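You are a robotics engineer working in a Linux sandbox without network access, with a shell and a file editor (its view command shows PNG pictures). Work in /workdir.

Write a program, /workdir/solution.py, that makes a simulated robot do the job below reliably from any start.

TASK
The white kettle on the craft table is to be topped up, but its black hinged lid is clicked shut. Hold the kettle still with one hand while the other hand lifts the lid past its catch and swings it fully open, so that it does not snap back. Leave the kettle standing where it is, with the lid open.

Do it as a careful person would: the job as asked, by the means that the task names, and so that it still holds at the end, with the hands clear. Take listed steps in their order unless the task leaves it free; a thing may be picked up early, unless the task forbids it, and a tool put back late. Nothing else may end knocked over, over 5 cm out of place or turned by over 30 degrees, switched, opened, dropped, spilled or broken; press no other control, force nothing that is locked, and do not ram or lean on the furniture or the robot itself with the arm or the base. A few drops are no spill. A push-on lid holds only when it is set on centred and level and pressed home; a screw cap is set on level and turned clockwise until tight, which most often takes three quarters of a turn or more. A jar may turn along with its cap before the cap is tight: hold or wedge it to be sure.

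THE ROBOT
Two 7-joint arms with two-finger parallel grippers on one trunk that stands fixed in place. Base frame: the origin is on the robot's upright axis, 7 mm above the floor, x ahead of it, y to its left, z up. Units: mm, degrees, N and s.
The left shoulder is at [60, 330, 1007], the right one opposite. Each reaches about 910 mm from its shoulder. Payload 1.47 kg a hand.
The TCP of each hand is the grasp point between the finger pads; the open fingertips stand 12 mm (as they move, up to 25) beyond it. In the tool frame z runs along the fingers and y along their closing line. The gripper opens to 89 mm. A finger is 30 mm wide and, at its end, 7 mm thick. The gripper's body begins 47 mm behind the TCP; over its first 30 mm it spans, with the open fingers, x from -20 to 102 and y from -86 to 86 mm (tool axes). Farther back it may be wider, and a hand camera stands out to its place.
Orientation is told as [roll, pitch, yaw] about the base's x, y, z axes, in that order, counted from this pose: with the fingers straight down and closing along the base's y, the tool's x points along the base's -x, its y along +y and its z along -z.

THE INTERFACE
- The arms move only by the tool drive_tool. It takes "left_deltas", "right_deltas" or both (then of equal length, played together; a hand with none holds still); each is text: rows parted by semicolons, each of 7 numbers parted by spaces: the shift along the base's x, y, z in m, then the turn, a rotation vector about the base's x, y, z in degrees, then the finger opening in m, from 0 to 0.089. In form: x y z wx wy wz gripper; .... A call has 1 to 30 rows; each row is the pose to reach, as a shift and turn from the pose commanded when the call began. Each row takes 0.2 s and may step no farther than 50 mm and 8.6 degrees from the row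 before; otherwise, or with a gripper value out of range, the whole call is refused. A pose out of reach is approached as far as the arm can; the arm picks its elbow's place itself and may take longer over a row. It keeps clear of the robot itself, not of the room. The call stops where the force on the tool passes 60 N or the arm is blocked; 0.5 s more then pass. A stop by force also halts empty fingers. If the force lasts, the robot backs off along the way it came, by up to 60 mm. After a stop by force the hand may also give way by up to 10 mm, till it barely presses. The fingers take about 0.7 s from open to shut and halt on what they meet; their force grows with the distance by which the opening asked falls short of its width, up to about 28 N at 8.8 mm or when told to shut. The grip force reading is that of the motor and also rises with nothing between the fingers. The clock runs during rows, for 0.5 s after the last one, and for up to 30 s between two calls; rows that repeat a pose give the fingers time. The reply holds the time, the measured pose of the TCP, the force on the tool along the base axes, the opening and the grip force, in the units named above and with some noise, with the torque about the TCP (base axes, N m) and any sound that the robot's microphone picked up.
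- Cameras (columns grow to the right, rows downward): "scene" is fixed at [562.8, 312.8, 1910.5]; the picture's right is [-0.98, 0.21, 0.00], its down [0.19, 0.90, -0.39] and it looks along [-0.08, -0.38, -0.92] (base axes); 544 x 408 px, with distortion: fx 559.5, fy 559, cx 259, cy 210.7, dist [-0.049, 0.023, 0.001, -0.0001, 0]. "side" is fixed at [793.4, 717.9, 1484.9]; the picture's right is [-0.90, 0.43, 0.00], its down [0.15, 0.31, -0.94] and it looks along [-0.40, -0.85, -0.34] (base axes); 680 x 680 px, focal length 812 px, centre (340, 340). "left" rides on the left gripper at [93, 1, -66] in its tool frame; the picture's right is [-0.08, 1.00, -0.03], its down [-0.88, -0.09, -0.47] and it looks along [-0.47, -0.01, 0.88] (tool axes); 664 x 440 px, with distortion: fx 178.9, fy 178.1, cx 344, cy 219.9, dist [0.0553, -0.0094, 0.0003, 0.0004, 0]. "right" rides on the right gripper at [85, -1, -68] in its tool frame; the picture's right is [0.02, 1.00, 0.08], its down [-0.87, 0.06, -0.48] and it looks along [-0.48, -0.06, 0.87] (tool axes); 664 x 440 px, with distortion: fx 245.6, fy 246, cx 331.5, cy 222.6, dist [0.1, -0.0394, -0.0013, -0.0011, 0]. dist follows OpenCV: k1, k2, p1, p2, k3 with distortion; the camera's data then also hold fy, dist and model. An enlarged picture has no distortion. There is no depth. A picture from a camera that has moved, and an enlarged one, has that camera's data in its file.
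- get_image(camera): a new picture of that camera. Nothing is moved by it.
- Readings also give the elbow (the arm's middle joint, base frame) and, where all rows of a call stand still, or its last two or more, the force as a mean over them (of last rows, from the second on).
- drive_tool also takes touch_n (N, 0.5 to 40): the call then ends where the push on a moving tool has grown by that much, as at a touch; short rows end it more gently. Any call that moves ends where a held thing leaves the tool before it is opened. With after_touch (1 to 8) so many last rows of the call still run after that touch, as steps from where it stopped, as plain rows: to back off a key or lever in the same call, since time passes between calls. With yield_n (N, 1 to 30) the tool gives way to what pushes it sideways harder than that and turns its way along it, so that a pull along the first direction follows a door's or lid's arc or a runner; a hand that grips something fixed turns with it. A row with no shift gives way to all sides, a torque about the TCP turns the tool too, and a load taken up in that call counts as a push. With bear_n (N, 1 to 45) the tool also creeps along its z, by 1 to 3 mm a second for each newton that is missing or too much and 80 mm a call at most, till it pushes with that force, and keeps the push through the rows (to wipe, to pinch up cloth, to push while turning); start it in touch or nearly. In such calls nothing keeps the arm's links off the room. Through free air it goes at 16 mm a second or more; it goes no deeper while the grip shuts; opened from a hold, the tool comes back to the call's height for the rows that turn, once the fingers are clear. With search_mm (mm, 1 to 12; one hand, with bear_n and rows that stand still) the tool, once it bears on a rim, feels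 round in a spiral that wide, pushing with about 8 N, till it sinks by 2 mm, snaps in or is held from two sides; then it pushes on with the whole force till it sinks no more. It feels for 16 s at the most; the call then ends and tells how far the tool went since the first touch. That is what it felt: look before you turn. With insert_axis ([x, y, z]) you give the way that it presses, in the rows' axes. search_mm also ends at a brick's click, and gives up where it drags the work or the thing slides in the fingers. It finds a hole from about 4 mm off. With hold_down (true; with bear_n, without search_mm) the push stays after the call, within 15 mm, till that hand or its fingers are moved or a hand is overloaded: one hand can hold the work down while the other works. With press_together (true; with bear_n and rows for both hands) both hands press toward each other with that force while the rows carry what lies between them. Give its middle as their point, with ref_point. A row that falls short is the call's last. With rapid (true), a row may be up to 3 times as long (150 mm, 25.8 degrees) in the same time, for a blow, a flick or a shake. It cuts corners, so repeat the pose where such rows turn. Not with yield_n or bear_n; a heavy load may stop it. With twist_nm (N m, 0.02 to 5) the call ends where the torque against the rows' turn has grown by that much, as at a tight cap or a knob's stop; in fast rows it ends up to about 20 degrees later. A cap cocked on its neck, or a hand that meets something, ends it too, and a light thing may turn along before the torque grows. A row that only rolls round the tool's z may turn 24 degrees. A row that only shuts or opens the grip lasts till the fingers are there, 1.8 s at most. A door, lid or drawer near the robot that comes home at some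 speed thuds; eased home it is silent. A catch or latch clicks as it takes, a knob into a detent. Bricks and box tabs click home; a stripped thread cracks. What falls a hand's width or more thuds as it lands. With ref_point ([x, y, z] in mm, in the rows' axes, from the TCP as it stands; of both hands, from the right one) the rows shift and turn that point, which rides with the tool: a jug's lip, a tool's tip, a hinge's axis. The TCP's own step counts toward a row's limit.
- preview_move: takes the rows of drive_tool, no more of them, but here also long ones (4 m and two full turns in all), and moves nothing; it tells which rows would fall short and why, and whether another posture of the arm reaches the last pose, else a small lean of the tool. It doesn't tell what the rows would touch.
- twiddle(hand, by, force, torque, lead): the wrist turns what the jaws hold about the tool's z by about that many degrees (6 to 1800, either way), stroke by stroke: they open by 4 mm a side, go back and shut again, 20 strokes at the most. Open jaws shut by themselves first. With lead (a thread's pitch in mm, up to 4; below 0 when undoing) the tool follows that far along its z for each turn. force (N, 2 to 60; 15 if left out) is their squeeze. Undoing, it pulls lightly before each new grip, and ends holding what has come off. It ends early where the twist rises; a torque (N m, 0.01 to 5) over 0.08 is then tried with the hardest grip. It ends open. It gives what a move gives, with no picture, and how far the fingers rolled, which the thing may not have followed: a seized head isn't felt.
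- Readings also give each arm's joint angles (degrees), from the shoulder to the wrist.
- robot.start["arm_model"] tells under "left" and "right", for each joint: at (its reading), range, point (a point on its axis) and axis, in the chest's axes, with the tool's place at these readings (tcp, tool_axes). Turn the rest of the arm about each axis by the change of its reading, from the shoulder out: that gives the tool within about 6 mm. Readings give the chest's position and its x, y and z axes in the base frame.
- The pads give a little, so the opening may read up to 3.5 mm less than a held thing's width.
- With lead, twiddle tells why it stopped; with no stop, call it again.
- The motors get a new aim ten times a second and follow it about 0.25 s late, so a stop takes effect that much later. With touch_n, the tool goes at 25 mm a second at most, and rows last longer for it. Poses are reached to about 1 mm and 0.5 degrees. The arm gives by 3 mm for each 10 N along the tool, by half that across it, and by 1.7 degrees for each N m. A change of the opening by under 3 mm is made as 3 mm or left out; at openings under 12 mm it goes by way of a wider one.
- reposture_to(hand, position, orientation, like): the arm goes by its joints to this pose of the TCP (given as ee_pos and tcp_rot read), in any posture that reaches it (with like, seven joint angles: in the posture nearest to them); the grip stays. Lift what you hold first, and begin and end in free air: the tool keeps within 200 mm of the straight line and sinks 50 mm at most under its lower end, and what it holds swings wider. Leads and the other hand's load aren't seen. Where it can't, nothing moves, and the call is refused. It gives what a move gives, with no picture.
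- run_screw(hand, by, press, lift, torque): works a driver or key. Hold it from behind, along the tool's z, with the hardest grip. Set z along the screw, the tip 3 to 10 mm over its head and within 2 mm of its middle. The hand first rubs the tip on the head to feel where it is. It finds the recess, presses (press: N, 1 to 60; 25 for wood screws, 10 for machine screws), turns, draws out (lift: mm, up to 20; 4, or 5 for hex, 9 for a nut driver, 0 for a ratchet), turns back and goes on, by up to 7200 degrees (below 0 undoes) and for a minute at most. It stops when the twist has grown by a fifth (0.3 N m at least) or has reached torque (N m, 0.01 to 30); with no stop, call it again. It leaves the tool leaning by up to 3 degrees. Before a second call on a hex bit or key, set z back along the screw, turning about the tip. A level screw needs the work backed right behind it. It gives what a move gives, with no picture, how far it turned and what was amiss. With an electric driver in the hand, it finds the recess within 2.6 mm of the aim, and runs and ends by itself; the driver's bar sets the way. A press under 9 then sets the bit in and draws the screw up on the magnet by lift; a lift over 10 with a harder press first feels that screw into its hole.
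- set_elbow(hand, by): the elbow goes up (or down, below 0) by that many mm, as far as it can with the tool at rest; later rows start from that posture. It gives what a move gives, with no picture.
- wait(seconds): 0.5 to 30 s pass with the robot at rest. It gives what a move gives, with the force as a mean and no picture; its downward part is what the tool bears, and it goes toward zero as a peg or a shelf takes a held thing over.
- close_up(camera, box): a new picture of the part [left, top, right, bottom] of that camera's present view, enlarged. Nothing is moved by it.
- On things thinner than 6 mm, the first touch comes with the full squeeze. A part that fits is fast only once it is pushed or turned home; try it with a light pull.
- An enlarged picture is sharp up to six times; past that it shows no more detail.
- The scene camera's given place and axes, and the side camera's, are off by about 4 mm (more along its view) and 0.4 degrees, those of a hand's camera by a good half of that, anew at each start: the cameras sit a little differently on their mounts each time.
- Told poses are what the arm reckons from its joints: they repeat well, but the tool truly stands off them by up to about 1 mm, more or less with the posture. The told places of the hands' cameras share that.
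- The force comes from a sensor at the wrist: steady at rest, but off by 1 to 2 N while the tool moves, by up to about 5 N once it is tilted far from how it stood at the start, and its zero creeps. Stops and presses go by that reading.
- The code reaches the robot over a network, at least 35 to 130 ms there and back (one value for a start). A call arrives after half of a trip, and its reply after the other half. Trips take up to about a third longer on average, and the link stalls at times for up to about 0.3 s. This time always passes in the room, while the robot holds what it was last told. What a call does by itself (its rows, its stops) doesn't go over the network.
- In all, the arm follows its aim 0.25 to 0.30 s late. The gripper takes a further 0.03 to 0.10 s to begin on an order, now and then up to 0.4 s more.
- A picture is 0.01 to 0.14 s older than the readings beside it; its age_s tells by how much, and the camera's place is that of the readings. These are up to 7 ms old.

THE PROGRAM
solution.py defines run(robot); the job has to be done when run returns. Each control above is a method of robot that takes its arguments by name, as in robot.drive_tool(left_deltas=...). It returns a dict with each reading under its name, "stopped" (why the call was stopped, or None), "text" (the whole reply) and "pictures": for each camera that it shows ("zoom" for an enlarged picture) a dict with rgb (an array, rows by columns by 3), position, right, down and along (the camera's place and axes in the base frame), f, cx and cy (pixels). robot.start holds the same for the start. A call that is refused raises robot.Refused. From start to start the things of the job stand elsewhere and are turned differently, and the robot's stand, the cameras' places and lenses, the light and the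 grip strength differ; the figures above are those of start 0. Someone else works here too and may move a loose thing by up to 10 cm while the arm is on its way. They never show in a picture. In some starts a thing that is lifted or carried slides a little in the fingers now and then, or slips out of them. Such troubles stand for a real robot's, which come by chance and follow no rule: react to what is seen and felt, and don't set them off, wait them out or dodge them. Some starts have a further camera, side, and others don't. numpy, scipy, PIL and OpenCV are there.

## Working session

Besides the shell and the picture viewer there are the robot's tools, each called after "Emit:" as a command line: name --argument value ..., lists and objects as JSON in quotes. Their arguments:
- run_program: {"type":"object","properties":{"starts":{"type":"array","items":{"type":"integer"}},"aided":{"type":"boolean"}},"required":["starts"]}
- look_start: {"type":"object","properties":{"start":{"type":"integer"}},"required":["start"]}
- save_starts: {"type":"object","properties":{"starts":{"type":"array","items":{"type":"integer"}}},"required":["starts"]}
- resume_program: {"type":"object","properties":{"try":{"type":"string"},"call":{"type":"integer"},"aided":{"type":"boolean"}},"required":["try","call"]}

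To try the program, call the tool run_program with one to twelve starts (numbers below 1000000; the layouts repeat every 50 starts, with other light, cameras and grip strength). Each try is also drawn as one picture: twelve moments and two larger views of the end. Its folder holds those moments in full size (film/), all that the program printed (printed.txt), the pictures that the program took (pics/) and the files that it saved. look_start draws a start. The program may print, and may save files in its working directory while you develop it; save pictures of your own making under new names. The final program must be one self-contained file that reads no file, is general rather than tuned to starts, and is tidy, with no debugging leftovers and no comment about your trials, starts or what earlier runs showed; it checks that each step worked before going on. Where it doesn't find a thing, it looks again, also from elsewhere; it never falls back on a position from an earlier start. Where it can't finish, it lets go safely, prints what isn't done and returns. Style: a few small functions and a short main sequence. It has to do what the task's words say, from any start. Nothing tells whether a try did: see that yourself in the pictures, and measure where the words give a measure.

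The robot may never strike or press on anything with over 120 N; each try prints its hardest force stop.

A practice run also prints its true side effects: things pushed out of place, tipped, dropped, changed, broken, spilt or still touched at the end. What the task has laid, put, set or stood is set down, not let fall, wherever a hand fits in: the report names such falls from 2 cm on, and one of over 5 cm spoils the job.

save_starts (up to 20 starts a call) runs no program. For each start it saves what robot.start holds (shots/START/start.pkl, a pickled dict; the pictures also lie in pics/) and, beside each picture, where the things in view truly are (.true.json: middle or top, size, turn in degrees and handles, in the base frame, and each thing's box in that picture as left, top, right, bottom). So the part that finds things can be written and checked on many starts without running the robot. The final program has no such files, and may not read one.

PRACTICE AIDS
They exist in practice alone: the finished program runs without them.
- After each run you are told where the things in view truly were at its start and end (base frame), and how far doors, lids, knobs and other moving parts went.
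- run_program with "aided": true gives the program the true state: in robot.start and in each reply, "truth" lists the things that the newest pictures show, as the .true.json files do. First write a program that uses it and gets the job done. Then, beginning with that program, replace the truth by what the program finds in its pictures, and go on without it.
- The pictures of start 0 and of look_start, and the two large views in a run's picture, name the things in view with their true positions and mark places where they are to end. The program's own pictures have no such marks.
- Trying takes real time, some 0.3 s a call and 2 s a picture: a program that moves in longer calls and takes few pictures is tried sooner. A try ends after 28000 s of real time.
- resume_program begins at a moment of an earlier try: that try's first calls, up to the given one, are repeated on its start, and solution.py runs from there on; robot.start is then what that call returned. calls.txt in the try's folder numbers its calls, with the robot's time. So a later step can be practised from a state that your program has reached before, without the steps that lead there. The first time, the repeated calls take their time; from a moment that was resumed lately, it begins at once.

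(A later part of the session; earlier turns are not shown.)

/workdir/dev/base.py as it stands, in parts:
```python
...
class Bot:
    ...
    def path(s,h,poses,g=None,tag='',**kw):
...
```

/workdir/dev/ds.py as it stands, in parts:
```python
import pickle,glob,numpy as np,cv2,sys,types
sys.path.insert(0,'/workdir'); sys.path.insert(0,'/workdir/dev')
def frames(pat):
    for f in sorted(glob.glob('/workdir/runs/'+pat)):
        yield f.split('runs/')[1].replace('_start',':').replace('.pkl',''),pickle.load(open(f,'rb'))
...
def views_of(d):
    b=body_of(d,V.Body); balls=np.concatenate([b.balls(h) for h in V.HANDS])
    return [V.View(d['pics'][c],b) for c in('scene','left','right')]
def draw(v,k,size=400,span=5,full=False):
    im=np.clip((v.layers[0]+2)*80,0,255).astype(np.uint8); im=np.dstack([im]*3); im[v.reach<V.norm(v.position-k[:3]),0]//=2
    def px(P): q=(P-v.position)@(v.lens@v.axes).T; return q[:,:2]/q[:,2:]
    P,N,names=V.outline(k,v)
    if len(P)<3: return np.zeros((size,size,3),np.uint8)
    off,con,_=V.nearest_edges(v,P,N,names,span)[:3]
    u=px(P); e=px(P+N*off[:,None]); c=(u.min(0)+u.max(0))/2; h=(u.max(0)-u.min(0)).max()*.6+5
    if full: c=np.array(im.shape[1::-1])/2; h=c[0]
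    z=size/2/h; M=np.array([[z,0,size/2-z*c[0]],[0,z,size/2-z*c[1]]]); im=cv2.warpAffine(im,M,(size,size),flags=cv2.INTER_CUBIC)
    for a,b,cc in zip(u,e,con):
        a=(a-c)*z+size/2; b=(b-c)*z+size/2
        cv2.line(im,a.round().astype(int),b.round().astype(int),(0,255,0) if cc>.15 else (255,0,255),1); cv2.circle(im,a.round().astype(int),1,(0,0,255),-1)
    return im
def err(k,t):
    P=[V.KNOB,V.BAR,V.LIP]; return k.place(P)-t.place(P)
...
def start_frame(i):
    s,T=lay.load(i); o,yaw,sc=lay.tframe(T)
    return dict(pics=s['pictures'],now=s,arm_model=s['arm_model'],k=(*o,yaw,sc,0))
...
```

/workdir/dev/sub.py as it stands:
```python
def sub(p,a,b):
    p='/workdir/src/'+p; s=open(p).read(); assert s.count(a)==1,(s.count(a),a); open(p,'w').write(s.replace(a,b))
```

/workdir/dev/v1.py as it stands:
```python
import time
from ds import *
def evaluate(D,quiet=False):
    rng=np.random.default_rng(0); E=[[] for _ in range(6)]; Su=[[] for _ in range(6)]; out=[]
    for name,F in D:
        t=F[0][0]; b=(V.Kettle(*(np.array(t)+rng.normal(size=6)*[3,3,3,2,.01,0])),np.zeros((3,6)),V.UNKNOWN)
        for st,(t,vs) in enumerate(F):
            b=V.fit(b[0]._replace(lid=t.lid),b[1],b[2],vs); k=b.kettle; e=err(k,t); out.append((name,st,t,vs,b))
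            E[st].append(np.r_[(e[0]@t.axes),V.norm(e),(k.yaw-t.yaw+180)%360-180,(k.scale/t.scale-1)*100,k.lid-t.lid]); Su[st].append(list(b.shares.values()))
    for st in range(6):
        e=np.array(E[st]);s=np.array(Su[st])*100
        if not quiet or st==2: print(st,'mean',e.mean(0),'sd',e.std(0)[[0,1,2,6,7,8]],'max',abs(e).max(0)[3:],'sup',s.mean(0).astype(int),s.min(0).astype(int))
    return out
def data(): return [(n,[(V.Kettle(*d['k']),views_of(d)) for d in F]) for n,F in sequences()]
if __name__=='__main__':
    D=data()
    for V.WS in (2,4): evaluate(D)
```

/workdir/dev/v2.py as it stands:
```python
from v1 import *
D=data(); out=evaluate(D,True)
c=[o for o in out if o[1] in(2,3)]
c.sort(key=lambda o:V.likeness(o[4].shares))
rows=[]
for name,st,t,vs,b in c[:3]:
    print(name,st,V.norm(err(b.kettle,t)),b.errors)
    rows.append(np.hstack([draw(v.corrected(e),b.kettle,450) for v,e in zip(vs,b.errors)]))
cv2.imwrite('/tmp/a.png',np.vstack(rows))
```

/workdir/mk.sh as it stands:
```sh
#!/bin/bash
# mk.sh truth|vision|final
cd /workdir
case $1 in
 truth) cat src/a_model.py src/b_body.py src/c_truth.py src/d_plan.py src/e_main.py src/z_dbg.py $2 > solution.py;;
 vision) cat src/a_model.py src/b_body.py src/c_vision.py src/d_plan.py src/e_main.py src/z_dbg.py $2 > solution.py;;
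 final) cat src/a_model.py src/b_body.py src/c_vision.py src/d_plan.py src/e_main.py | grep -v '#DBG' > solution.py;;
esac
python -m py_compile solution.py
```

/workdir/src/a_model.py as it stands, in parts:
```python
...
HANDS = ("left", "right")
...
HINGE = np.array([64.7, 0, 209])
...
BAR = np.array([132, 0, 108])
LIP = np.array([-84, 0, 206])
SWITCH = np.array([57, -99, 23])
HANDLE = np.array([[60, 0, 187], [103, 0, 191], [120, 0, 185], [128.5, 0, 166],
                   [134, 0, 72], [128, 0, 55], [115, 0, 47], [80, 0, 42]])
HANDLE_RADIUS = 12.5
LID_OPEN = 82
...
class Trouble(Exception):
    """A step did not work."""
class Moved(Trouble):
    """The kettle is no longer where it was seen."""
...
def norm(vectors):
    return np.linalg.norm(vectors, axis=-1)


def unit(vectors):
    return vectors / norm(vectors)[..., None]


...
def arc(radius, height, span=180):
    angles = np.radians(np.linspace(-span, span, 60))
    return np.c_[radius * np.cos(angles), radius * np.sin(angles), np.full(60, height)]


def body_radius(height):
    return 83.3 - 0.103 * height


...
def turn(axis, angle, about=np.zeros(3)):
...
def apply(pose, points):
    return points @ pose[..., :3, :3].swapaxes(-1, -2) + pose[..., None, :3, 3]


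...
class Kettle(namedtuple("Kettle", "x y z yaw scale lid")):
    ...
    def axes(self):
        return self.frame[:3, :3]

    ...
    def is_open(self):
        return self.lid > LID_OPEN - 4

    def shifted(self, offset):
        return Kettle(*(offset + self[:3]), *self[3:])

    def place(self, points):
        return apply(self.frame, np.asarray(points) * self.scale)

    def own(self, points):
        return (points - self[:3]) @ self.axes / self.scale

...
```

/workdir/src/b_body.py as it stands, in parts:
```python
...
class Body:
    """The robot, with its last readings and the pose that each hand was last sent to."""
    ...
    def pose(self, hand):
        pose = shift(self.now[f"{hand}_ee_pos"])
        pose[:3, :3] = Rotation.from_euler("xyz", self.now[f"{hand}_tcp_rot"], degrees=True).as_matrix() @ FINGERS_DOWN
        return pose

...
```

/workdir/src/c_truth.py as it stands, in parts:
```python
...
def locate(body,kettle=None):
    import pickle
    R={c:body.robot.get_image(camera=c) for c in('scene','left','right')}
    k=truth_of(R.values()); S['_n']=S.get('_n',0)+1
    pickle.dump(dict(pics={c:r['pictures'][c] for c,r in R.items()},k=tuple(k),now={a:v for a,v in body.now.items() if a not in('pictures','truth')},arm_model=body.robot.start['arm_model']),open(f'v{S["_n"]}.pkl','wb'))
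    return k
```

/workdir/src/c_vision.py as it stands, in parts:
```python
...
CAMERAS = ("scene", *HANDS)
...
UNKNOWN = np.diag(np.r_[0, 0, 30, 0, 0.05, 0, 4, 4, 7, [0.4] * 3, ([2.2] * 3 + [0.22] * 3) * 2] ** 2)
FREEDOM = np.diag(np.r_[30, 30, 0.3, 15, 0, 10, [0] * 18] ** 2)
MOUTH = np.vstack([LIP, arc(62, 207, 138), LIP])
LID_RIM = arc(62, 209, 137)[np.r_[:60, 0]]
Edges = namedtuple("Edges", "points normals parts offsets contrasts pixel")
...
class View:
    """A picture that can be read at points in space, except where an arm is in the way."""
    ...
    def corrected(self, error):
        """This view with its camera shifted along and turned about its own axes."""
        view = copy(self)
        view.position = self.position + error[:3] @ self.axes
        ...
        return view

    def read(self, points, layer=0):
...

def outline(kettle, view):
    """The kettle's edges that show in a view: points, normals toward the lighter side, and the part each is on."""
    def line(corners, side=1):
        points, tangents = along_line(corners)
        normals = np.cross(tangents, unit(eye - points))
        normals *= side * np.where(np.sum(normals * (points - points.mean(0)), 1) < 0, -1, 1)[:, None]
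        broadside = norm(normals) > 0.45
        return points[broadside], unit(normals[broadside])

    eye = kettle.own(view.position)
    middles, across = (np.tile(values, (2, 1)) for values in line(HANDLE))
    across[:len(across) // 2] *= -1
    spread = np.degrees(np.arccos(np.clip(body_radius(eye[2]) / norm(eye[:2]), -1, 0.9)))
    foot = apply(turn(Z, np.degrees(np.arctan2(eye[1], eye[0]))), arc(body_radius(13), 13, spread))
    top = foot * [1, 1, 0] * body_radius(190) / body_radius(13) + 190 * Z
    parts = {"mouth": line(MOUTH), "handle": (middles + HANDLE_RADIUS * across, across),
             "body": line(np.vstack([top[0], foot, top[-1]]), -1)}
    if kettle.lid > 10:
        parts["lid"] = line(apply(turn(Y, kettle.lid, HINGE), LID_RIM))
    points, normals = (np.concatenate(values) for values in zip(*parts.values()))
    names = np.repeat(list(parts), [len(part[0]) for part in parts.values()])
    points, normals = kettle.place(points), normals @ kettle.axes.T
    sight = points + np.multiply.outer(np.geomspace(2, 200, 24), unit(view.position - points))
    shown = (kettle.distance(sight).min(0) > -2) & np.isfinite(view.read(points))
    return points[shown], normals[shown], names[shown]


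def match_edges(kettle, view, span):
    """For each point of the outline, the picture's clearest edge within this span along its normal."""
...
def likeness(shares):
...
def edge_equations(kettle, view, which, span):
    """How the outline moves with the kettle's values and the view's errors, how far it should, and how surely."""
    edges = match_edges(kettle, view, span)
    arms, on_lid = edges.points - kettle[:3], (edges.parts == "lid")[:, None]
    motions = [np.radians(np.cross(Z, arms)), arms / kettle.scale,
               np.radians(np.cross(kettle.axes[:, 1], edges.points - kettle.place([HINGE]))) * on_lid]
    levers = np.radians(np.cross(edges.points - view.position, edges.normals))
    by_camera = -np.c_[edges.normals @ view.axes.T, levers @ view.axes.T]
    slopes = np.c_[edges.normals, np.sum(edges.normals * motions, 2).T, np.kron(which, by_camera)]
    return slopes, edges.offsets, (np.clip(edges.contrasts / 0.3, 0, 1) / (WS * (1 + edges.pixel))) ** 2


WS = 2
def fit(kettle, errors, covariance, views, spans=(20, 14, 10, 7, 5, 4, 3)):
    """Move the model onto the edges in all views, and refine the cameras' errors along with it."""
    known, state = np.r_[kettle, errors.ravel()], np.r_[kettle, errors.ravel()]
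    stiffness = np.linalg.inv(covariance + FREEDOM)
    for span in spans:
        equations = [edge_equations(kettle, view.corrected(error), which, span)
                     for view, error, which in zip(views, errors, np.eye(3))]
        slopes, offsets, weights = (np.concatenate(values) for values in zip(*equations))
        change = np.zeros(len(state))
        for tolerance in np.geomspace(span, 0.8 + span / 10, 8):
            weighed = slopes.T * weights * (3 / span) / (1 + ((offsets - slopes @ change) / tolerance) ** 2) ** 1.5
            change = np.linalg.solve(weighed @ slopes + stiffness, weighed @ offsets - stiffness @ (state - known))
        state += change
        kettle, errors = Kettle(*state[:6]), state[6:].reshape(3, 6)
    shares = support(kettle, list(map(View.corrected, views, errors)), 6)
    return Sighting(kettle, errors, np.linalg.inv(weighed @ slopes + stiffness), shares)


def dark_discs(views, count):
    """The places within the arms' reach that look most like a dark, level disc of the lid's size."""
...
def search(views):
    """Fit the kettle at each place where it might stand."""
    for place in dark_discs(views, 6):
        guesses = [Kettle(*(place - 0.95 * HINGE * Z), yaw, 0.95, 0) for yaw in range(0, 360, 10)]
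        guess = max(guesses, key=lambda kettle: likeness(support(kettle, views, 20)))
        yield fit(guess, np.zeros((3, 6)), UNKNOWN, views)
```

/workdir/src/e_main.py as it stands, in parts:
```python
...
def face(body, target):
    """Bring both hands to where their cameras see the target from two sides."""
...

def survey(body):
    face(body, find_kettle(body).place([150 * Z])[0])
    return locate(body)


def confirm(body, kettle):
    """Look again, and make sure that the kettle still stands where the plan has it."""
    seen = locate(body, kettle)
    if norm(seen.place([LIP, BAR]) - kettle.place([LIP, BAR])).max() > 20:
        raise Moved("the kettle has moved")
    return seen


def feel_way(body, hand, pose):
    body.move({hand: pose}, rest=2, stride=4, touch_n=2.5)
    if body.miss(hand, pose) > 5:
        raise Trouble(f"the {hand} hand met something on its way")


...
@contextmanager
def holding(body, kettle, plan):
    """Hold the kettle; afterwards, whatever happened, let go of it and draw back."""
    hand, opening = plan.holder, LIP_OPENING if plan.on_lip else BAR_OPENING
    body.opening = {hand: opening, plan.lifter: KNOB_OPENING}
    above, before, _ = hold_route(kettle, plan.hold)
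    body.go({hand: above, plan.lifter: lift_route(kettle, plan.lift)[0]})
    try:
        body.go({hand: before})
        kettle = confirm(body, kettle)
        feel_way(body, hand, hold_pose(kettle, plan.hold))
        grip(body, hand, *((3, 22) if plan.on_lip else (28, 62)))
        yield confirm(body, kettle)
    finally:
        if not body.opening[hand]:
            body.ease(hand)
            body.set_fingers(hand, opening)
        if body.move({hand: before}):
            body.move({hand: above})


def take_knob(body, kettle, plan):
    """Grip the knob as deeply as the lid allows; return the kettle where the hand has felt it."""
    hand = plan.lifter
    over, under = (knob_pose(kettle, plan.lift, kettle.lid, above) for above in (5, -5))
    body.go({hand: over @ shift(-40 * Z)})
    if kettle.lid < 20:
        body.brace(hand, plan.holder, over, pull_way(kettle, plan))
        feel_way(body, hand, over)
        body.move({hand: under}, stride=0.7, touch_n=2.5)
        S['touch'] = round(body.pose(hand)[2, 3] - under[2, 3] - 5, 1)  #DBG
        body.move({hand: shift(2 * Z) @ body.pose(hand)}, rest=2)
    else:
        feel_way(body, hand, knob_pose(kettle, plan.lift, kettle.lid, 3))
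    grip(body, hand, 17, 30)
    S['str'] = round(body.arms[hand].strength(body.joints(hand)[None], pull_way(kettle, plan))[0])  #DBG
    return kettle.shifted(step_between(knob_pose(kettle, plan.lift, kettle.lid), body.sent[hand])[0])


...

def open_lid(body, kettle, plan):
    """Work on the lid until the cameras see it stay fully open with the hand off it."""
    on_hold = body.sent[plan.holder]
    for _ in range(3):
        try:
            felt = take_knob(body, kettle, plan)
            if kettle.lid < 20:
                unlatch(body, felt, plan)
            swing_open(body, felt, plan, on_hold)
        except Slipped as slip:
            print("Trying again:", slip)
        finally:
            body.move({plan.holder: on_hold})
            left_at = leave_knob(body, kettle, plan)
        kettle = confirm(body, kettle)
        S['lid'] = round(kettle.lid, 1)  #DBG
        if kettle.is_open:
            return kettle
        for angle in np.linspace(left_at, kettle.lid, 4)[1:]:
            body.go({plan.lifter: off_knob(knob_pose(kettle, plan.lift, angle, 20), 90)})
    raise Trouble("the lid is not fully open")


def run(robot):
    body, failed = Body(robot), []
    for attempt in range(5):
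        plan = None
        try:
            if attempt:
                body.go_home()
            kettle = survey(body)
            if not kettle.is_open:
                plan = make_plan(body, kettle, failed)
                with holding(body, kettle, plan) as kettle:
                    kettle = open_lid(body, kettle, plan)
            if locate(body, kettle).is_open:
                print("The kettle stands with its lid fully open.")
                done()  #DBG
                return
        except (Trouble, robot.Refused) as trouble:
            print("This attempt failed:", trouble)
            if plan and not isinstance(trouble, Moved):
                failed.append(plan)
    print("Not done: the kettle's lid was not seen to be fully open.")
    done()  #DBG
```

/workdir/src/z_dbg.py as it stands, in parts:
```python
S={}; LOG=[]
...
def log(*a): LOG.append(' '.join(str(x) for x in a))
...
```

View /tmp/a.png

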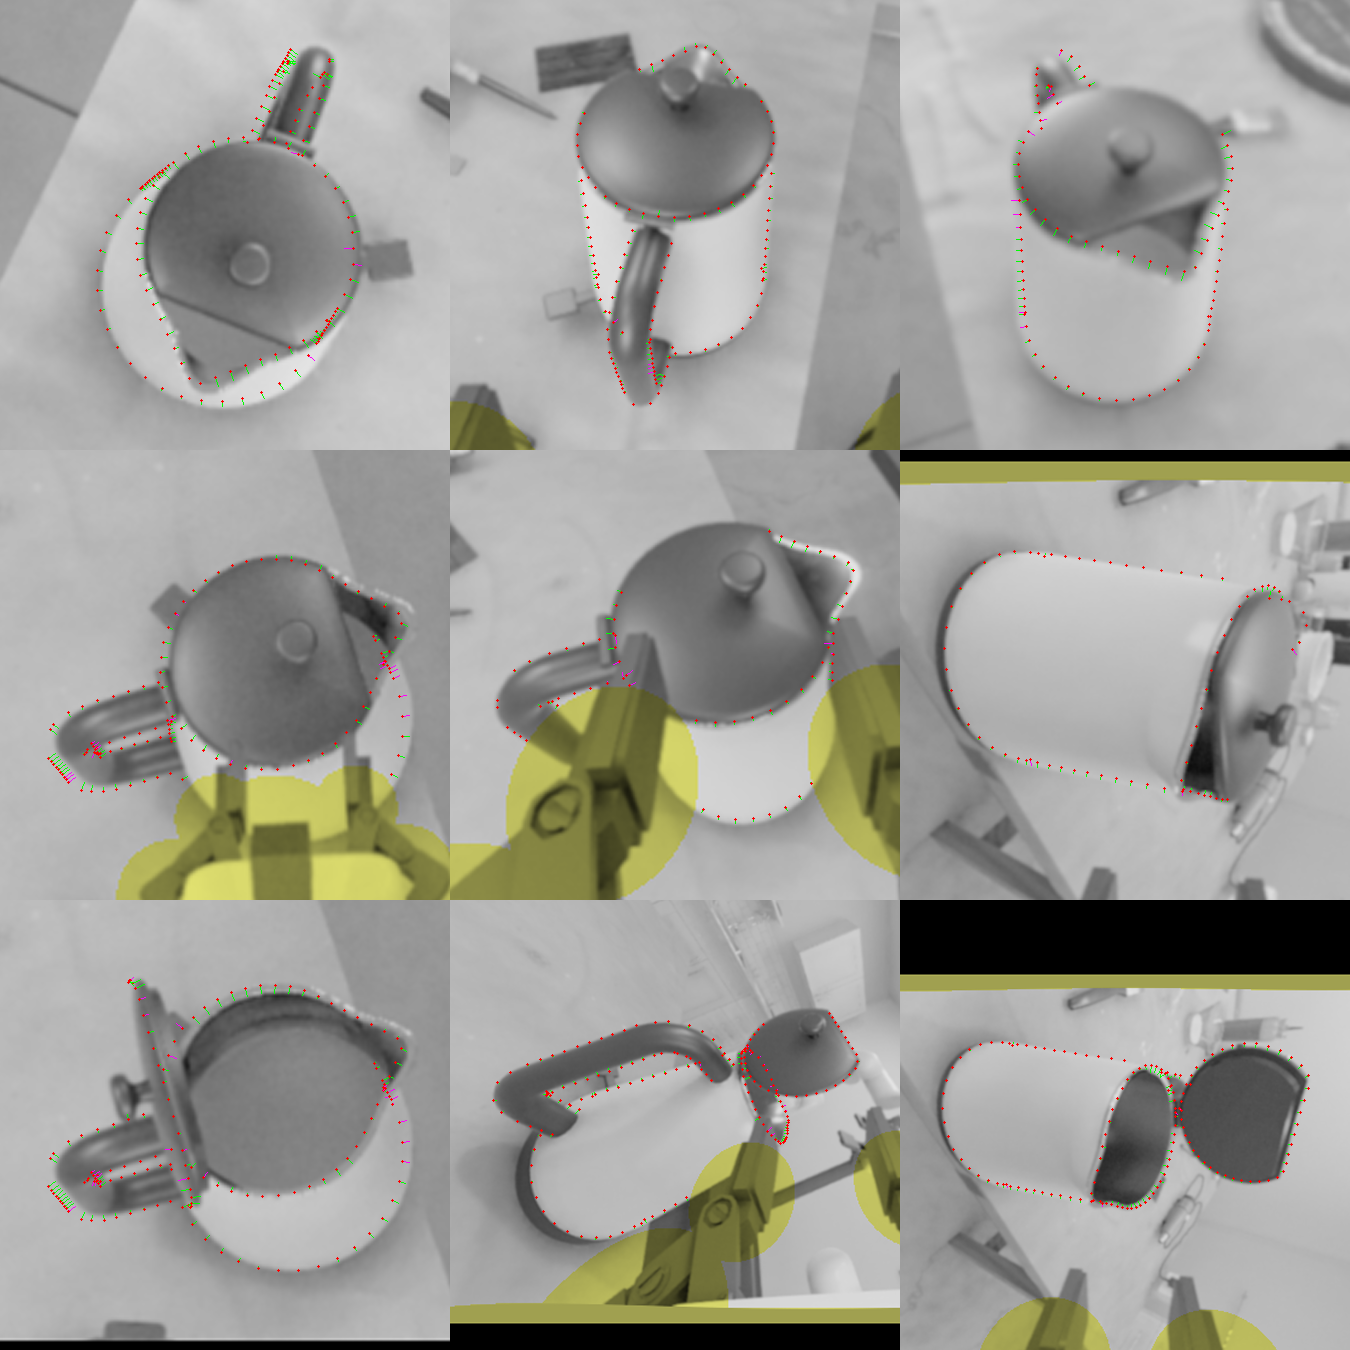

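```bash
cd /workdir && sed -i 's/off,con,_=V.nearest_edges(v,P,N,names,span)\[:3\]/off,con=V.match_edges(k,v,span)[3:5]/' dev/ds.py && python - <<'E'
import sys; sys.path.insert(0,'/workdir/dev')
from sub import sub
sub('c_vision.py','weights * (3 / span) /','weights /')
E
./mk.sh vision && cd dev && python - <<'E'
from v1 import *
D=data()
for V.WS in (0.7,1.4): evaluate(D)
E
```

```text
0 mean [-0.3 -0.5  1.   4.3  4.   4.6 -0.   0.6  0. ] sd [2.1 2.  3.4 0.5 0.5 0. ] max [8.3 8.6 8.7 1.  1.8 0. ] sup [80 79 87  0] [74 56 78  0]
1 mean [ 0.4  0.1  0.9  2.1  2.3  2.  -0.1  0.5  0. ] sd [0.7 1.  1.6 0.4 0.5 0. ] max [3.4 3.8 3.3 0.9 1.3 0. ] sup [79 79 87  0] [64 60 73  0]
2 mean [ 0.3 -0.   0.7  1.9  2.3  2.1  0.1  0.4  0. ] sd [0.7 0.8 1.5 0.8 0.5 0. ] max [3.  3.9 4.1 2.1 1.1 0. ] sup [76 64 83  0] [60 37 59  0]
3 mean [ 0.2  0.4  0.4  2.2  2.6  2.5 -0.1  0.3  0. ] sd [0.8 1.2 1.8 0.9 0.5 0. ] max [6.1 6.3 5.9 2.6 1.1 0. ] sup [74 63 81  0] [50 35 40  0]
4 mean [ 0.5  0.1 -0.2  2.4  2.2  3.  -0.1  0.3  0.4] sd [1.4 2.1 1.4 0.9 0.4 1.8] max [ 8.2  5.2 11.6  2.9  1.2  3.4] sup [43 71 77 69] [14 51 55 39]
5 mean [ 0.4 -0.   0.5  1.6  1.7  1.8  0.   0.3 -1.6] sd [0.8 1.1 0.7 0.6 0.3 1.9] max [2.4 2.6 3.1 1.3 0.8 3.7] sup [44 72 85 71] [37 47 72 51]
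0 mean [-0.1 -0.8  0.8  4.1  4.1  4.4 -0.   0.8  0. ] sd [2.1 2.4 3.1 0.4 0.5 0. ] max [ 9.9 10.1 10.5  1.   2.1  0. ] sup [80 78 87  0] [71 53 79  0]
1 mean [ 0.5  0.1  1.1  2.   2.3  1.9 -0.1  0.6  0. ] sd [0.7 0.9 1.4 0.3 0.4 0. ] max [3.6 4.2 3.4 0.8 1.5 0. ] sup [78 76 86  0] [65 58 75  0]
2 mean [ 0.3 -0.2  0.9  1.9  2.4  2.1  0.2  0.5  0. ] sd [0.8 0.9 1.3 0.9 0.4 0. ] max [3.4 4.1 5.3 2.3 1.5 0. ] sup [75 62 82  0] [48 37 58  0]
3 mean [0.3 0.2 0.6 2.  3.  2.6 0.1 0.5 0. ] sd [0.9 1.2 1.5 1.4 0.4 0. ] max [5.8 9.8 6.1 4.1 1.4 0. ] sup [72 61 79  0] [36 29 45  0]
4 mean [ 0.3 -0.1 -0.2  2.4  2.4  2.9 -0.1  0.4  0.3] sd [1.3 1.9 1.6 0.9 0.4 1.8] max [ 7.8  5.7 10.9  2.7  1.5  3.8] sup [44 69 77 69] [11 44 55 42]
5 mean [ 0.5 -0.2  0.5  1.6  1.8  1.9  0.   0.4 -1.8] sd [0.7 1.1 0.8 0.6 0.3 2.1] max [2.6 2.5 2.9 1.3 0.9 4. ] sup [44 72 84 70] [35 52 66 57]
```

```bash
cd /workdir && sed -i 's/^WS = 2/WS = 1/' src/c_vision.py && ./mk.sh vision && sed -i 's/if o\[1\] in(2,3)/if o[1] in(2,3,4)/; s/c.sort(key=.*/c=[min((o for o in c if o[1]==st),key=lambda o:V.likeness(o[4].shares)) for st in (2,3,4)]/' dev/v2.py && python dev/v2.py
```

```text
2 mean [ 0.2 -0.1  0.8  1.9  2.4  2.1  0.1  0.4  0. ] sd [0.8 0.9 1.4 0.8 0.4 0. ] max [3.2 4.  4.9 2.2 1.4 0. ] sup [75 63 83  0] [53 36 57  0]
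030:17 2 [3.2 3.3 4.9] [[ 1.7  2.5  4.1 -0.1  0.1 -0. ]
 [-1.3 -1.3 -0.6  0.  -0.  -0. ]
 [-1.  -0.1 -0.4  0.   0.   0. ]]
030:17 3 [1.3 7.8 3.2] [[ 1.7  2.5  4.  -0.1  0.1 -0. ]
 [-1.3 -1.6 -1.  -0.  -0.   0. ]
 [-1.3  0.3 -1.2  0.1  0.   0. ]]
026:7 4 [ 7.9  3.1 11.2] [[ 3.9 -0.6  4.3  0.2  0.3  0. ]
 [ 0.8  0.1  0.7  0.1  0.   0. ]
 [-0.6  0.1 -2.7 -0.2  0.  -0. ]]
```

View /tmp/a.png

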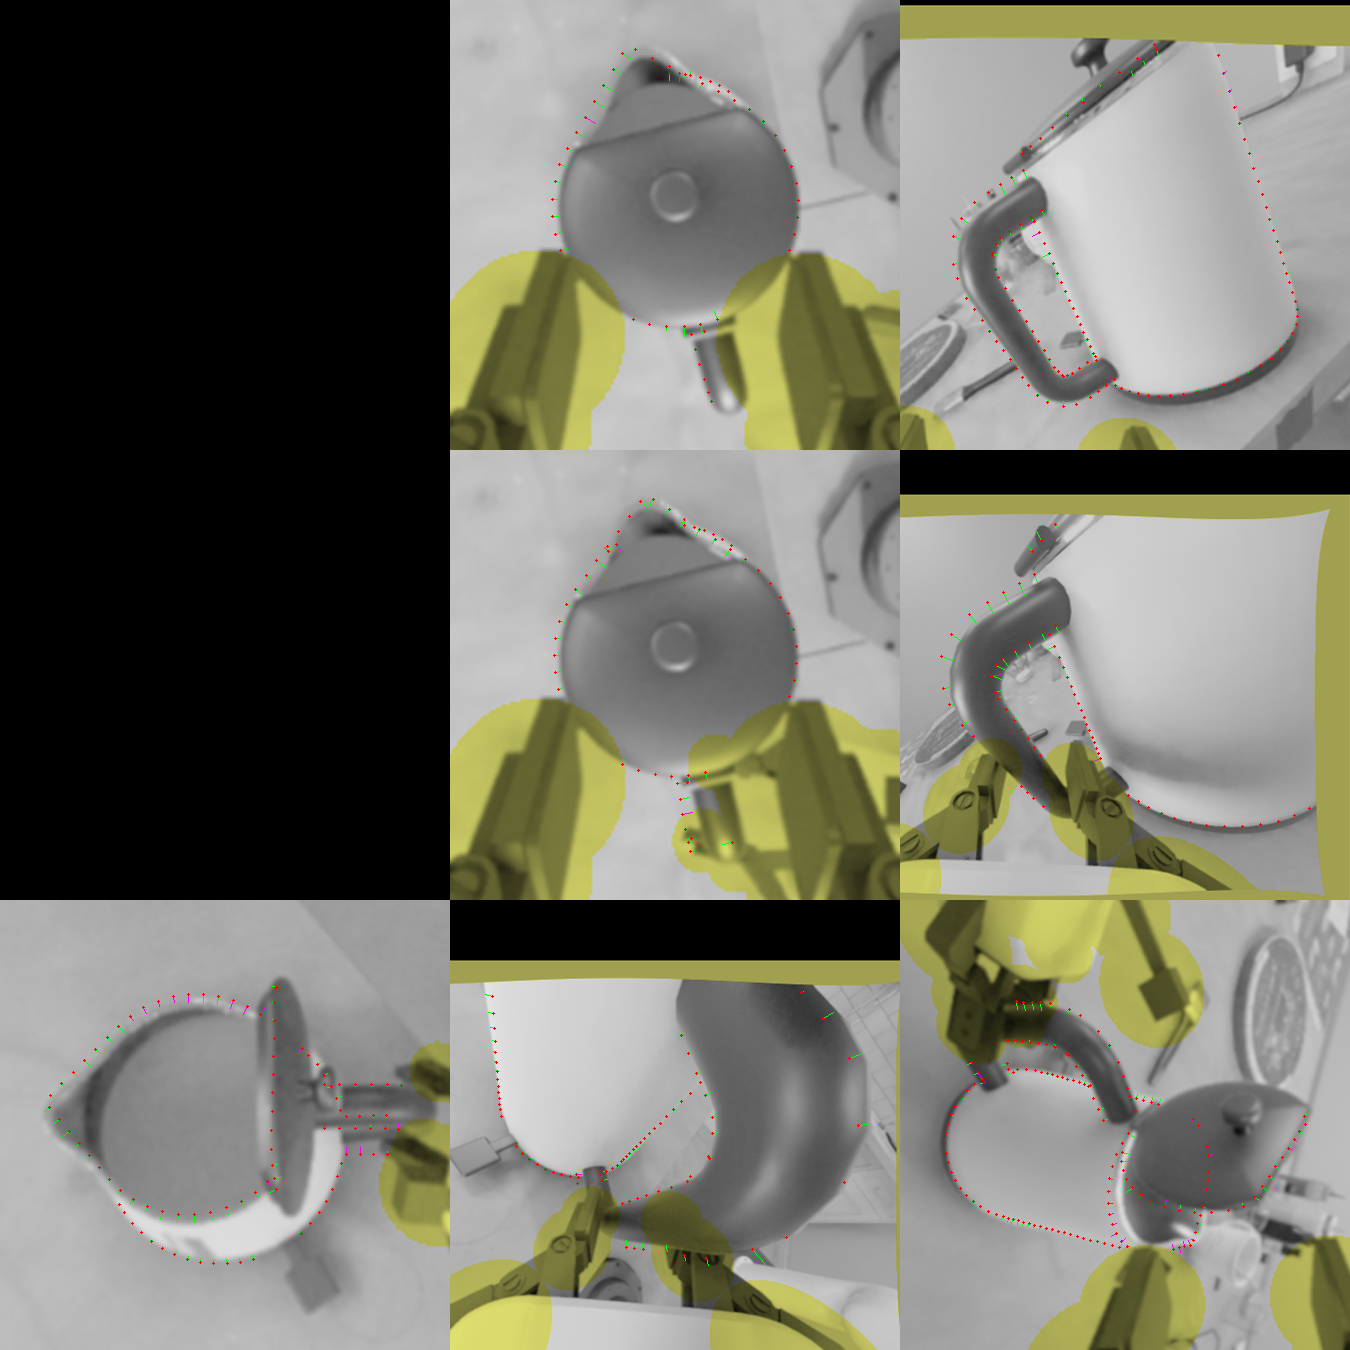

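```bash
cd /workdir && cat > dev/v3.py <<'E'
from v1 import *
D=data(); out=evaluate(D,True)
R=[]
for name,st,t,vs,b in out:
    if st in(0,3,4): continue
    for v,e in list(zip(vs,b.errors))[1:]:
        k=b.kettle; ed=V.match_edges(k,v.corrected(e),6); ok=ed.contrasts>.2
        P=k.own(ed.points); N=ed.normals@k.axes; L=ed.parts=='lid'; T=V.turn(V.Y,-82,V.HINGE)
        if L.any():
            k2=k._replace(lid=t.lid); e2=V.match_edges(k2,v.corrected(e),6)
            for p,n,pa,o,c in zip(V.apply(T,k.own(e2.points)),e2.normals@k.axes@T[:3,:3].T,e2.parts,e2.offsets,e2.contrasts):
                if pa=='lid' and c>.2: R.append((pa,st,k.scale,p,n,o/k.scale))
        R+=[(pa,st,k.scale,p,n,o/k.scale) for pa,p,n,o in zip(ed.parts[ok],P[ok],N[ok],ed.offsets[ok]) if pa!='lid']
def solve(rows,extra=None):
    N=np.array([r[4]*[1,np.sign(r[3][1]) or 1,1] for r in rows]); o=np.array([r[5] for r in rows]); A=np.c_[N,np.ones(len(N))]
    if extra=='h': A=A[:,[0,2,3]]
    if extra=='r': P=np.array([r[3] for r in rows]); A=np.c_[(np.array([r[4] for r in rows])*V.unit(P*[1,1,0])).sum(1),A[:,2:]]
    x=np.zeros(A.shape[1])
    for _ in range(15): w=1/(1+((o-A@x)/1.2)**2); x=np.linalg.solve((A.T*w)@A+np.eye(len(x)),(A.T*w)@o)
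    return f'{x} {np.median(abs(o-A@x)):.1f} n{len(o)}'
for lab,f in(('small',lambda s:s<.945),('large',lambda s:s>.945)):
    print(lab); Q=[r for r in R if f(r[2])]
    H=[r for r in Q if r[0]=='handle']; I=np.array([V.norm(V.HANDLE-r[3]).argmin() for r in H])
    for i,h in enumerate(V.HANDLE): print(' h',h,solve([r for r,j in zip(H,I) if j==i],'h'))
    for a,b in((-90,-75),(-75,-65),(-65,-55),(-55,-44),(-44,0),(0,70)): print(' m',a,b,*[solve([r for r in Q if r[0]=='mouth' and a<r[3][0]<b and (r[1]==5)==op],'r') for op in(0,1)])
    for a,b in((0,14),(14,70),(70,130),(130,200)): print(' b',a,b,solve([r for r in Q if r[0]=='body' and a<r[3][2]<b],'r'))
    for a,b in((-50,-44),(-44,0),(0,70)): print(' l',a,b,solve([r for r in Q if r[0]=='lid' and a<r[3][0]<b],'r'))
E
python dev/v3.py
```

```text
2 mean [ 0.2 -0.1  0.8  1.9  2.4  2.1  0.1  0.4  0. ] sd [0.8 0.9 1.4 0.8 0.4 0. ] max [3.2 4.  4.9 2.2 1.4 0. ] sup [75 63 83  0] [53 36 57  0]
small
 h [ 60.   0. 187.] [ 0.  -0.5 -0.8] 0.6 n122
 h [103.   0. 191.] [-0.8 -0.6 -0.8] 0.7 n354
 h [120.   0. 185.] [-1.3 -1.  -0.9] 0.7 n151
 h [128.5   0.  166. ] [-0.6 -0.1 -1.1] 0.8 n372
 h [134.   0.  72.] [-0.5  0.5 -1.7] 0.6 n269
 h [128.   0.  55.] [-0.9  1.4 -1.6] 0.7 n92
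 h [115.   0.  47.] [-1.5  0.9 -1.3] 0.5 n142
 h [80.  0. 42.] [ 0.2 -1.1 -1. ] 0.5 n94
 m -90 -75 [-0.2  0.8  0.3] 1.6 n72 [-0.3  0.4  0.2] 1.6 n14
 m -75 -65 [-0.7 -0.8  0.4] 1.1 n165 [-0.3 -0.9 -0.2] 1.2 n28
 m -65 -55 [-2.  -2.1 -0.8] 1.2 n160 [-0.9 -1.6 -1.4] 0.7 n33
 m -55 -44 [-0.3 -2.2 -0.4] 0.8 n140 [-2.6 -2.7 -0.7] 0.7 n31
 m -44 0 [-1. -1.  1.] 0.6 n262 [-2.7 -3.  -0.8] 0.6 n72
 m 0 70 [-0.4 -0.3  0.5] 0.7 n469 [-2.5 -2.  -1.7] 0.6 n215
 b 0 14 [-0.2  2.4 -0.3] 0.5 n1168
 b 14 70 [ 0.8  0.2 -0.8] 0.7 n630
 b 70 130 [ 0.6  0.1 -0.6] 0.6 n526
 b 130 200 [ 0.3  0.  -0.4] 0.6 n511
 l -50 -44 [-0.5 -0.3 -1.6] 0.6 n120
 l -44 0 [-0.6 -0.5 -0.4] 0.7 n136
 l 0 70 [-0.6 -0.   0.6] 0.8 n201
large
 h [ 60.   0. 187.] [ 0.1 -0.7 -1. ] 0.5 n78
 h [103.   0. 191.] [-0.9 -0.7 -0.9] 0.5 n241
 h [120.   0. 185.] [-1.1 -1.3 -1. ] 0.6 n96
 h [128.5   0.  166. ] [-1.  -0.1 -1.1] 0.8 n292
 h [134.   0.  72.] [-1.   0.4 -1.7] 0.8 n194
 h [128.   0.  55.] [-1.4  1.3 -1.9] 0.5 n62
 h [115.   0.  47.] [-1.1  1.2 -1.4] 0.6 n110
 h [80.  0. 42.] [ 0.1 -0.8 -1.1] 0.3 n64
 m -90 -75 [1.1 0.7 0.1] 1.5 n49 [-0.5 -0.6 -0.7] 1.1 n9
 m -75 -65 [-0.7 -0.7  0.2] 1.2 n108 [-0.4 -0.5  0.1] 0.6 n19
 m -65 -55 [-2.9 -2.2 -0.6] 1.0 n111 [-1.8 -1.9 -1.6] 0.6 n23
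 m -55 -44 [-0.8 -1.2  0.2] 1.2 n100 [-2.2 -2.3 -1.1] 0.6 n25
 m -44 0 [-1.1 -0.7  1.1] 0.6 n167 [-3.2 -3.  -0.6] 0.9 n57
 m 0 70 [-0.9 -0.2  0.8] 0.6 n265 [-1.  -2.5 -2.1] 0.6 n151
 b 0 14 [0.3 2.4 0.1] 0.4 n825
 b 14 70 [ 0.8  0.2 -0.8] 0.5 n457
 b 70 130 [ 0.7  0.1 -0.7] 0.5 n381
 b 130 200 [ 0.4  0.  -0.4] 0.4 n343
 l -50 -44 [-1.6 -2.7 -0.2] 0.5 n80
 l -44 0 [-0.8 -0.8 -0.2] 0.4 n88
 l 0 70 [-0.4 -0.   0.3] 0.4 n137
```

```bash
cd /workdir && python - <<'E'
import sys; sys.path.insert(0,'/workdir/dev')
from sub import sub
sub('a_model.py','''HANDLE = np.array([[60, 0, 187], [103, 0, 191], [120, 0, 185], [128.5, 0, 166],
                   [134, 0, 72], [128, 0, 55], [115, 0, 47], [80, 0, 42]])
HANDLE_RADIUS = 12.5''','''HANDLE = np.array([[60, 0, 187], [102, 0, 191], [119, 0, 184.5], [128, 0, 166],
                   [133.5, 0, 73], [127, 0, 57], [114, 0, 48.5], [80, 0, 41.5]])
HANDLE_RADIUS = 11.3''')
sub('a_model.py','83.3 - 0.103 * height','85 - 0.108 * height')
sub('c_vision.py','arc(body_radius(13), 13, spread))','arc(body_radius(16) - 1, 16, spread))')
sub('c_vision.py','''    top = foot * [1, 1, 0] * body_radius(190) / body_radius(13) + 190 * Z
''','''    left, right = ([unit(end * (X + Y)) * body_radius(z) + z * Z for z in (25, 190)] for end in foot[[0, -1]])
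    rim = arc(59, 205.5, 138) if kettle.lid > 10 else arc(62.3, 207.5, 138)
''')
sub('c_vision.py','np.vstack([top[0], foot, top[-1]])','np.vstack([left[::-1], foot, right])')
sub('c_vision.py','''{"mouth": line(MOUTH), "handle"''','''{"mouth": line(np.vstack([SPOUT * [1, -1, 1], rim, SPOUT[::-1]])),
             "handle"''')
sub('c_vision.py','MOUTH = np.vstack([LIP, arc(62, 207, 138), LIP])\nLID_RIM = arc(62, 209, 137)','SPOUT = np.array([[-84, 2, 207], [-59, 23, 205]])\nLID_RIM = arc(61.7, 208.7, 135)')
sub('c_vision.py','''    points, normals = kettle.place(points), normals @ kettle.axes.T
    sight = points + np.multiply.outer(np.geomspace(2, 200, 24), unit(view.position - points))
''','''    rays = unit(eye - points)
    to_lid = np.clip((HINGE - points) @ lid[:3, 2] / (rays @ lid[:3, 2] + 1e-9), 2, 300)
    sight = kettle.place([points + rays * way for way in (to_lid[:, None], *np.geomspace(2, 200, 20))])
    points, normals = kettle.place(points), normals @ kettle.axes.T
''')
sub('c_vision.py','    eye = kettle.own(view.position)\n','    eye, lid = kettle.own(view.position), turn(Y, kettle.lid, HINGE)\n')
sub('c_vision.py','apply(turn(Y, kettle.lid, HINGE), LID_RIM)','apply(lid, LID_RIM)')
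E
./mk.sh vision && cd dev && python - <<'E'
from v1 import *
D=data()
out=evaluate(D)
for n,F in D:
    o=[x for x in out if x[0]==n]
    d=[(np.array(F[i][0])-F[1][0])[:4] for i in range(3,len(F))]
    if max(V.norm(x[:3]) for x in d)>4: print(n,*[np.r_[x[:3]@F[1][0].axes,x[3]] for x in d],'knob err',[round(V.norm(err(x[4].kettle,x[2]))[0],1) for x in o[3:]])
E
```

```text
0 mean [-0.3 -0.6 -0.5  4.   4.2  4.3 -0.1  0.8  0. ] sd [2.  2.2 3.  0.3 0.5 0. ] max [8.  8.9 8.7 0.8 1.9 0. ] sup [83 83 88  0] [77 57 74  0]
1 mean [ 0.1  0.1 -0.1  1.6  2.   1.6  0.   0.6  0. ] sd [0.6 0.9 1.4 0.2 0.3 0. ] max [2.8 3.6 3.  0.4 1.3 0. ] sup [82 83 90  0] [71 75 82  0]
2 mean [ 0.1  0.  -0.1  1.4  1.9  1.5  0.   0.6  0. ] sd [0.7 0.7 1.1 0.4 0.3 0. ] max [2.4 3.4 3.1 1.3 1.3 0. ] sup [79 71 86  0] [65 37 70  0]
3 mean [-0.   0.3 -0.4  1.7  2.1  1.8  0.1  0.6  0. ] sd [0.8 1.1 1.3 0.3 0.3 0. ] max [6.  8.7 5.3 1.1 1.3 0. ] sup [77 63 85  0] [54 33 67  0]
4 mean [ 0.2 -0.1 -0.7  2.2  2.3  2.7 -0.   0.6  0.1] sd [1.5 2.  1.4 0.7 0.3 1.6] max [ 8.3  7.1 11.3  2.6  1.3  2.9] sup [67 74 85 69] [11 44 70 37]
5 mean [-0.  -0.2  0.1  1.2  1.4  1.6  0.1  0.5 -0.4] sd [0.8 1.  0.6 0.4 0.2 1.4] max [2.8 2.8 2.8 0.8 1.  2.5] sup [78 75 87 74] [71 42 78 58]
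026:23 [0.1 0.1 0.  0.9] [ 1.5  5.7  0.  -1.8] knob err [0.9, 1.8]
026:25 [-0.7  3.4  2.  -1.4] [ 0.2  3.8  2.  -1.4] knob err [1.7, 2.4]
026:6 [0. 0. 0. 0.] [-5.   1.   3.  -1.1] knob err [1.9, 5.2]
026:7 [-1.6 -6.6  2.   2.1] [-0.9 -7.4  3.   2.1] knob err [6.0, 8.3]
030:29 [1. 0. 0. 0.] [-3.  -0.5  4.   0.4] [ 3.  -0.9  0.   0.8] knob err [0.9, 6.0, 0.6]
```

```bash
cd /workdir && cat > dev/v4.py <<'E'
from v1 import *
from multiprocessing import Pool
def one(a):
    name,d=a; t=V.Kettle(*d['k']); vs=views_of(d); t0=time.time()
    F=list(V.search(vs)); e=[V.norm(err(b.kettle,t)).max() for b in F]; L=[V.likeness(b.shares) for b in F]
    good=[i for i in range(len(F)) if e[i]<14]
    return f"{name}:{good[0] if good else None},{max([L[i] for i in good],default=0)*100:.0f}/{max([L[i] for i in range(len(F)) if i not in good],default=0)*100:.0f}",time.time()-t0
if __name__=='__main__':
  for lab,A in (('start',[(i,start_frame(i)) for i in range(30)]),('look',[(n[4:-3],d) for n,d in frames('030*/v1.pkl')]),('end',[(n[4:-3],d) for n,d in frames('030*/v5.pkl')])):
    with Pool(2) as p: R=p.map(one,A)
    print(lab,' '.join(r[0] for r in R),np.mean([r[1] for r in R]))
E
OMP_NUM_THREADS=1 OPENBLAS_NUM_THREADS=1 python dev/v4.py
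```

```text
start 0:1,88/23 1:0,84/49 2:0,87/55 3:0,84/52 4:0,87/56 5:0,86/52 6:0,87/55 7:3,86/53 8:0,88/43 9:0,89/29 10:1,87/49 11:0,85/51 12:0,82/53 13:0,83/49 14:0,85/44 15:1,83/38 16:0,85/19 17:0,92/38 18:0,84/38 19:0,77/59 20:0,83/27 21:0,82/60 22:0,86/46 23:0,85/42 24:0,87/19 25:0,86/62 26:0,86/52 27:0,85/47 28:0,88/65 29:0,85/45 2.7571974356969196
look 0:0,84/29 12:0,81/35 17:0,90/43 18:0,81/37 2:0,87/27 20:0,82/26 22:0,85/43 24:0,90/52 28:0,91/42 29:0,85/26 5:0,85/64 6:0,86/54 3.0429587960243225
end 0:0,80/42 12:0,71/34 17:0,77/41 18:1,64/39 2:0,73/44 20:0,77/36 22:0,69/39 24:0,77/54 28:0,73/47 29:0,75/44 5:0,72/29 6:0,73/34 2.8530553579330444
```

```bash
cd /workdir && cat > dev/v5.py <<'E'
from v1 import *
D=data(); out=evaluate(D,True); rng=np.random.default_rng(1)
fo={0:[],1:[]}; bad=[]; good={}; se=[]; conv=[]
for prev,(name,st,t,vs,b) in zip(out,out[1:]):
    if st==0: continue
    p=prev[4]
    o=V.fit(p.kettle._replace(lid=82),p.errors,p.covariance,vs); c=V.fit(p.kettle._replace(lid=0),p.errors,p.covariance,vs)
    fo[int(t.lid>50)].append((round(o.shares['lid']*100),round(o.kettle.lid),round(100*(o.shares['mouth']-c.shares['mouth'])),st))
    good.setdefault(st,[]).append(round(V.likeness(b.shares)*100))
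    if st==2:
        for r in (15,25,40,60,100):
            a=rng.uniform(0,6.3); k=p.kettle.shifted(r*np.array([np.cos(a),np.sin(a),0])); k=k._replace(yaw=k.yaw+rng.normal()*r/6)
            f=V.fit(k,p.errors,p.covariance,vs); e=V.norm(err(f.kettle,t)).max()
            if e>7: bad.append((round(V.likeness(f.shares)*100),round(e),round(V.norm(err(f.kettle,k)).max())))
            else: conv.append(r)
        f=max(V.search(vs),key=lambda f:V.likeness(f.shares)); se.append((round(V.likeness(f.shares)*100),round(V.norm(err(f.kettle,t)).max())))
print('shut',sorted(fo[0])[-10:]); print('open',sorted(fo[1])[:8])
print({k:sorted(v)[:4] for k,v in good.items()}); print('bad',sorted(bad)[-10:],np.unique(conv,return_counts=True)); print('search',sorted(se))
E
OMP_NUM_THREADS=1 OPENBLAS_NUM_THREADS=1 python dev/v5.py
```

```text
2 mean [ 0.1  0.  -0.1  1.4  1.9  1.5  0.   0.6  0. ] sd [0.7 0.7 1.1 0.4 0.3 0. ] max [2.4 3.4 3.1 1.3 1.3 0. ] sup [79 71 86  0] [65 37 70  0]
shut [(21, 99, -24, 2), (23, 75, -25, 2), (23, 87, -22, 1), (23, 91, -22, 3), (23, 98, -31, 3), (24, 78, -33, 2), (24, 85, -33, 1), (26, 97, -40, 2), (29, 90, -25, 2), (30, 78, -20, 3)]
open [(37, 84, -3, 4), (44, 83, 11, 4), (46, 83, 10, 4), (56, 79, -2, 4), (59, 80, 19, 5), (59, 83, 24, 5), (59, 83, 28, 4), (65, 79, 38, 4)]
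{1: [80, 82, 82, 83], 2: [69, 70, 70, 75], 3: [55, 66, 70, 70], 4: [53, 66, 66, 68], 5: [68, 75, 78, 78]}
bad [(19, 72, 34), (20, 44, 41), (20, 45, 8), (21, 52, 66), (21, 123, 28), (21, 128, 105), (25, 75, 31), (26, 19, 40), (55, 26, 48), (60, 30, 55)] (array([15, 25, 40, 60]), array([22, 22, 16,  3]))
search [(25, 758), (57, 118), (57, 252), (72, 3), (73, 5), (74, 5), (74, 5), (77, 2), (77, 3), (77, 9), (78, 2), (80, 4), (80, 5), (82, 2), (82, 4), (82, 4), (84, 2), (84, 3), (84, 4), (84, 6), (84, 6), (89, 1)]
```

```bash
cd /workdir && python - <<'E'
import sys; sys.path.insert(0,'/workdir/dev')
from sub import sub
sub('c_vision.py','WS = 1\n','')
sub('c_vision.py','(WS * (1 + edges.pixel))','(1 + edges.pixel)')
sub('c_vision.py','dark_discs(views, 6)','dark_discs(views, 10)')
open('src/c_vision.py','a').write('''

class Eyes:
    """Finds and follows the kettle, and learns on the way how each camera sits on its mount."""

    def __init__(self, body):
        self.body, self.last = body, None

    def views(self):
        return dbg_views(self.body)  #DBG
        return [View(self.body.robot.get_image(camera=name)["pictures"][name], self.body) for name in CAMERAS]

    def settle(self, sighting, views, least):
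        """Fit the kettle with its lid down and with it up; keep the better fit if it is good enough."""
        down, up = (fit(sighting.kettle._replace(lid=angle), sighting.errors, sighting.covariance, views)
                    for angle in (0, LID_OPEN))
        best = up if up.shares["lid"] + up.shares["mouth"] > down.shares["mouth"] + 0.25 else down
        log('seen', np.array(best.kettle), best.kettle.scale, *[np.array(list(s.shares.values())) * 100 for s in (down, up)])  #DBG
        S.setdefault('see', []).append(round(100 * likeness(best.shares)))  #DBG
        if likeness(best.shares) < least:
            return None
        self.last = best
        return best.kettle

    def find(self):
        views = self.views()
        best = max(search(views), key=lambda sighting: likeness(sighting.shares))
        return self.settle(best._replace(errors=np.zeros((3, 6)), covariance=UNKNOWN), views, 0.66)

    def confirm(self):
        """Look again, and make sure that the kettle still stands about where it did."""
        before, seen = self.last.kettle, self.settle(self.last, self.views(), 0.45)
        if not seen or norm(seen.place([LIP, BAR]) - before.place([LIP, BAR])).max() > 20:
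            raise Moved("the kettle is no longer seen where it stood")
        return seen
''')
s=open('src/e_main.py').read()
a=s.index('def survey'); b=s.index('def feel_way')
s=s[:a]+'''def survey(body, eyes):
    """Find the kettle, if need be by looking along the table, and measure it from nearby."""
    kettle, height = eyes.find(), max(body.pose(hand)[2, 3] for hand in HANDS)
    for side in (0, 200, -200):
        if not kettle:
            face(body, np.array([620, side, height - 150]))
            kettle = eyes.find()
    if not kettle:
        raise Trouble("the kettle is not to be seen")
    face(body, kettle.place([150 * Z])[0])
    return eyes.confirm()


'''+s[b:]
s=s.replace('confirm(body, kettle)','eyes.confirm()').replace('locate(body, kettle)','eyes.confirm()').replace('holding(body, kettle','holding(body, eyes, kettle').replace('open_lid(body, kettle','open_lid(body, eyes, kettle').replace('survey(body)','survey(body, eyes)')
s=s.replace('''    body, failed = Body(robot), []
''','''    body = Body(robot)
    eyes, failed = Eyes(body), []
''').replace('for above in (5, -5))','for above in (7, -10))').replace('under[2, 3] - 5, 1)','under[2, 3] - 10, 1)').replace('stride=4, touch_n=2.5','stride=4, touch_n=3')
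open('src/e_main.py','w').write(s)
sub('a_model.py','LID_OPEN - 4','LID_OPEN - 4.5')
open('src/z_dbg.py','a').write('''def dbg_views(body):
    import pickle
    P={c:body.robot.get_image(camera=c)['pictures'][c] for c in CAMERAS}; S['_n']=S.get('_n',0)+1
    pickle.dump(dict(pics=P,now={a:v for a,v in body.now.items() if a not in('pictures','truth')},arm_model=body.robot.start['arm_model']),open(f'u{S["_n"]}.pkl','wb'))
    return [View(P[c],body) for c in CAMERAS]
''')
E
./mk.sh vision && echo ok
```

```text
ok
```

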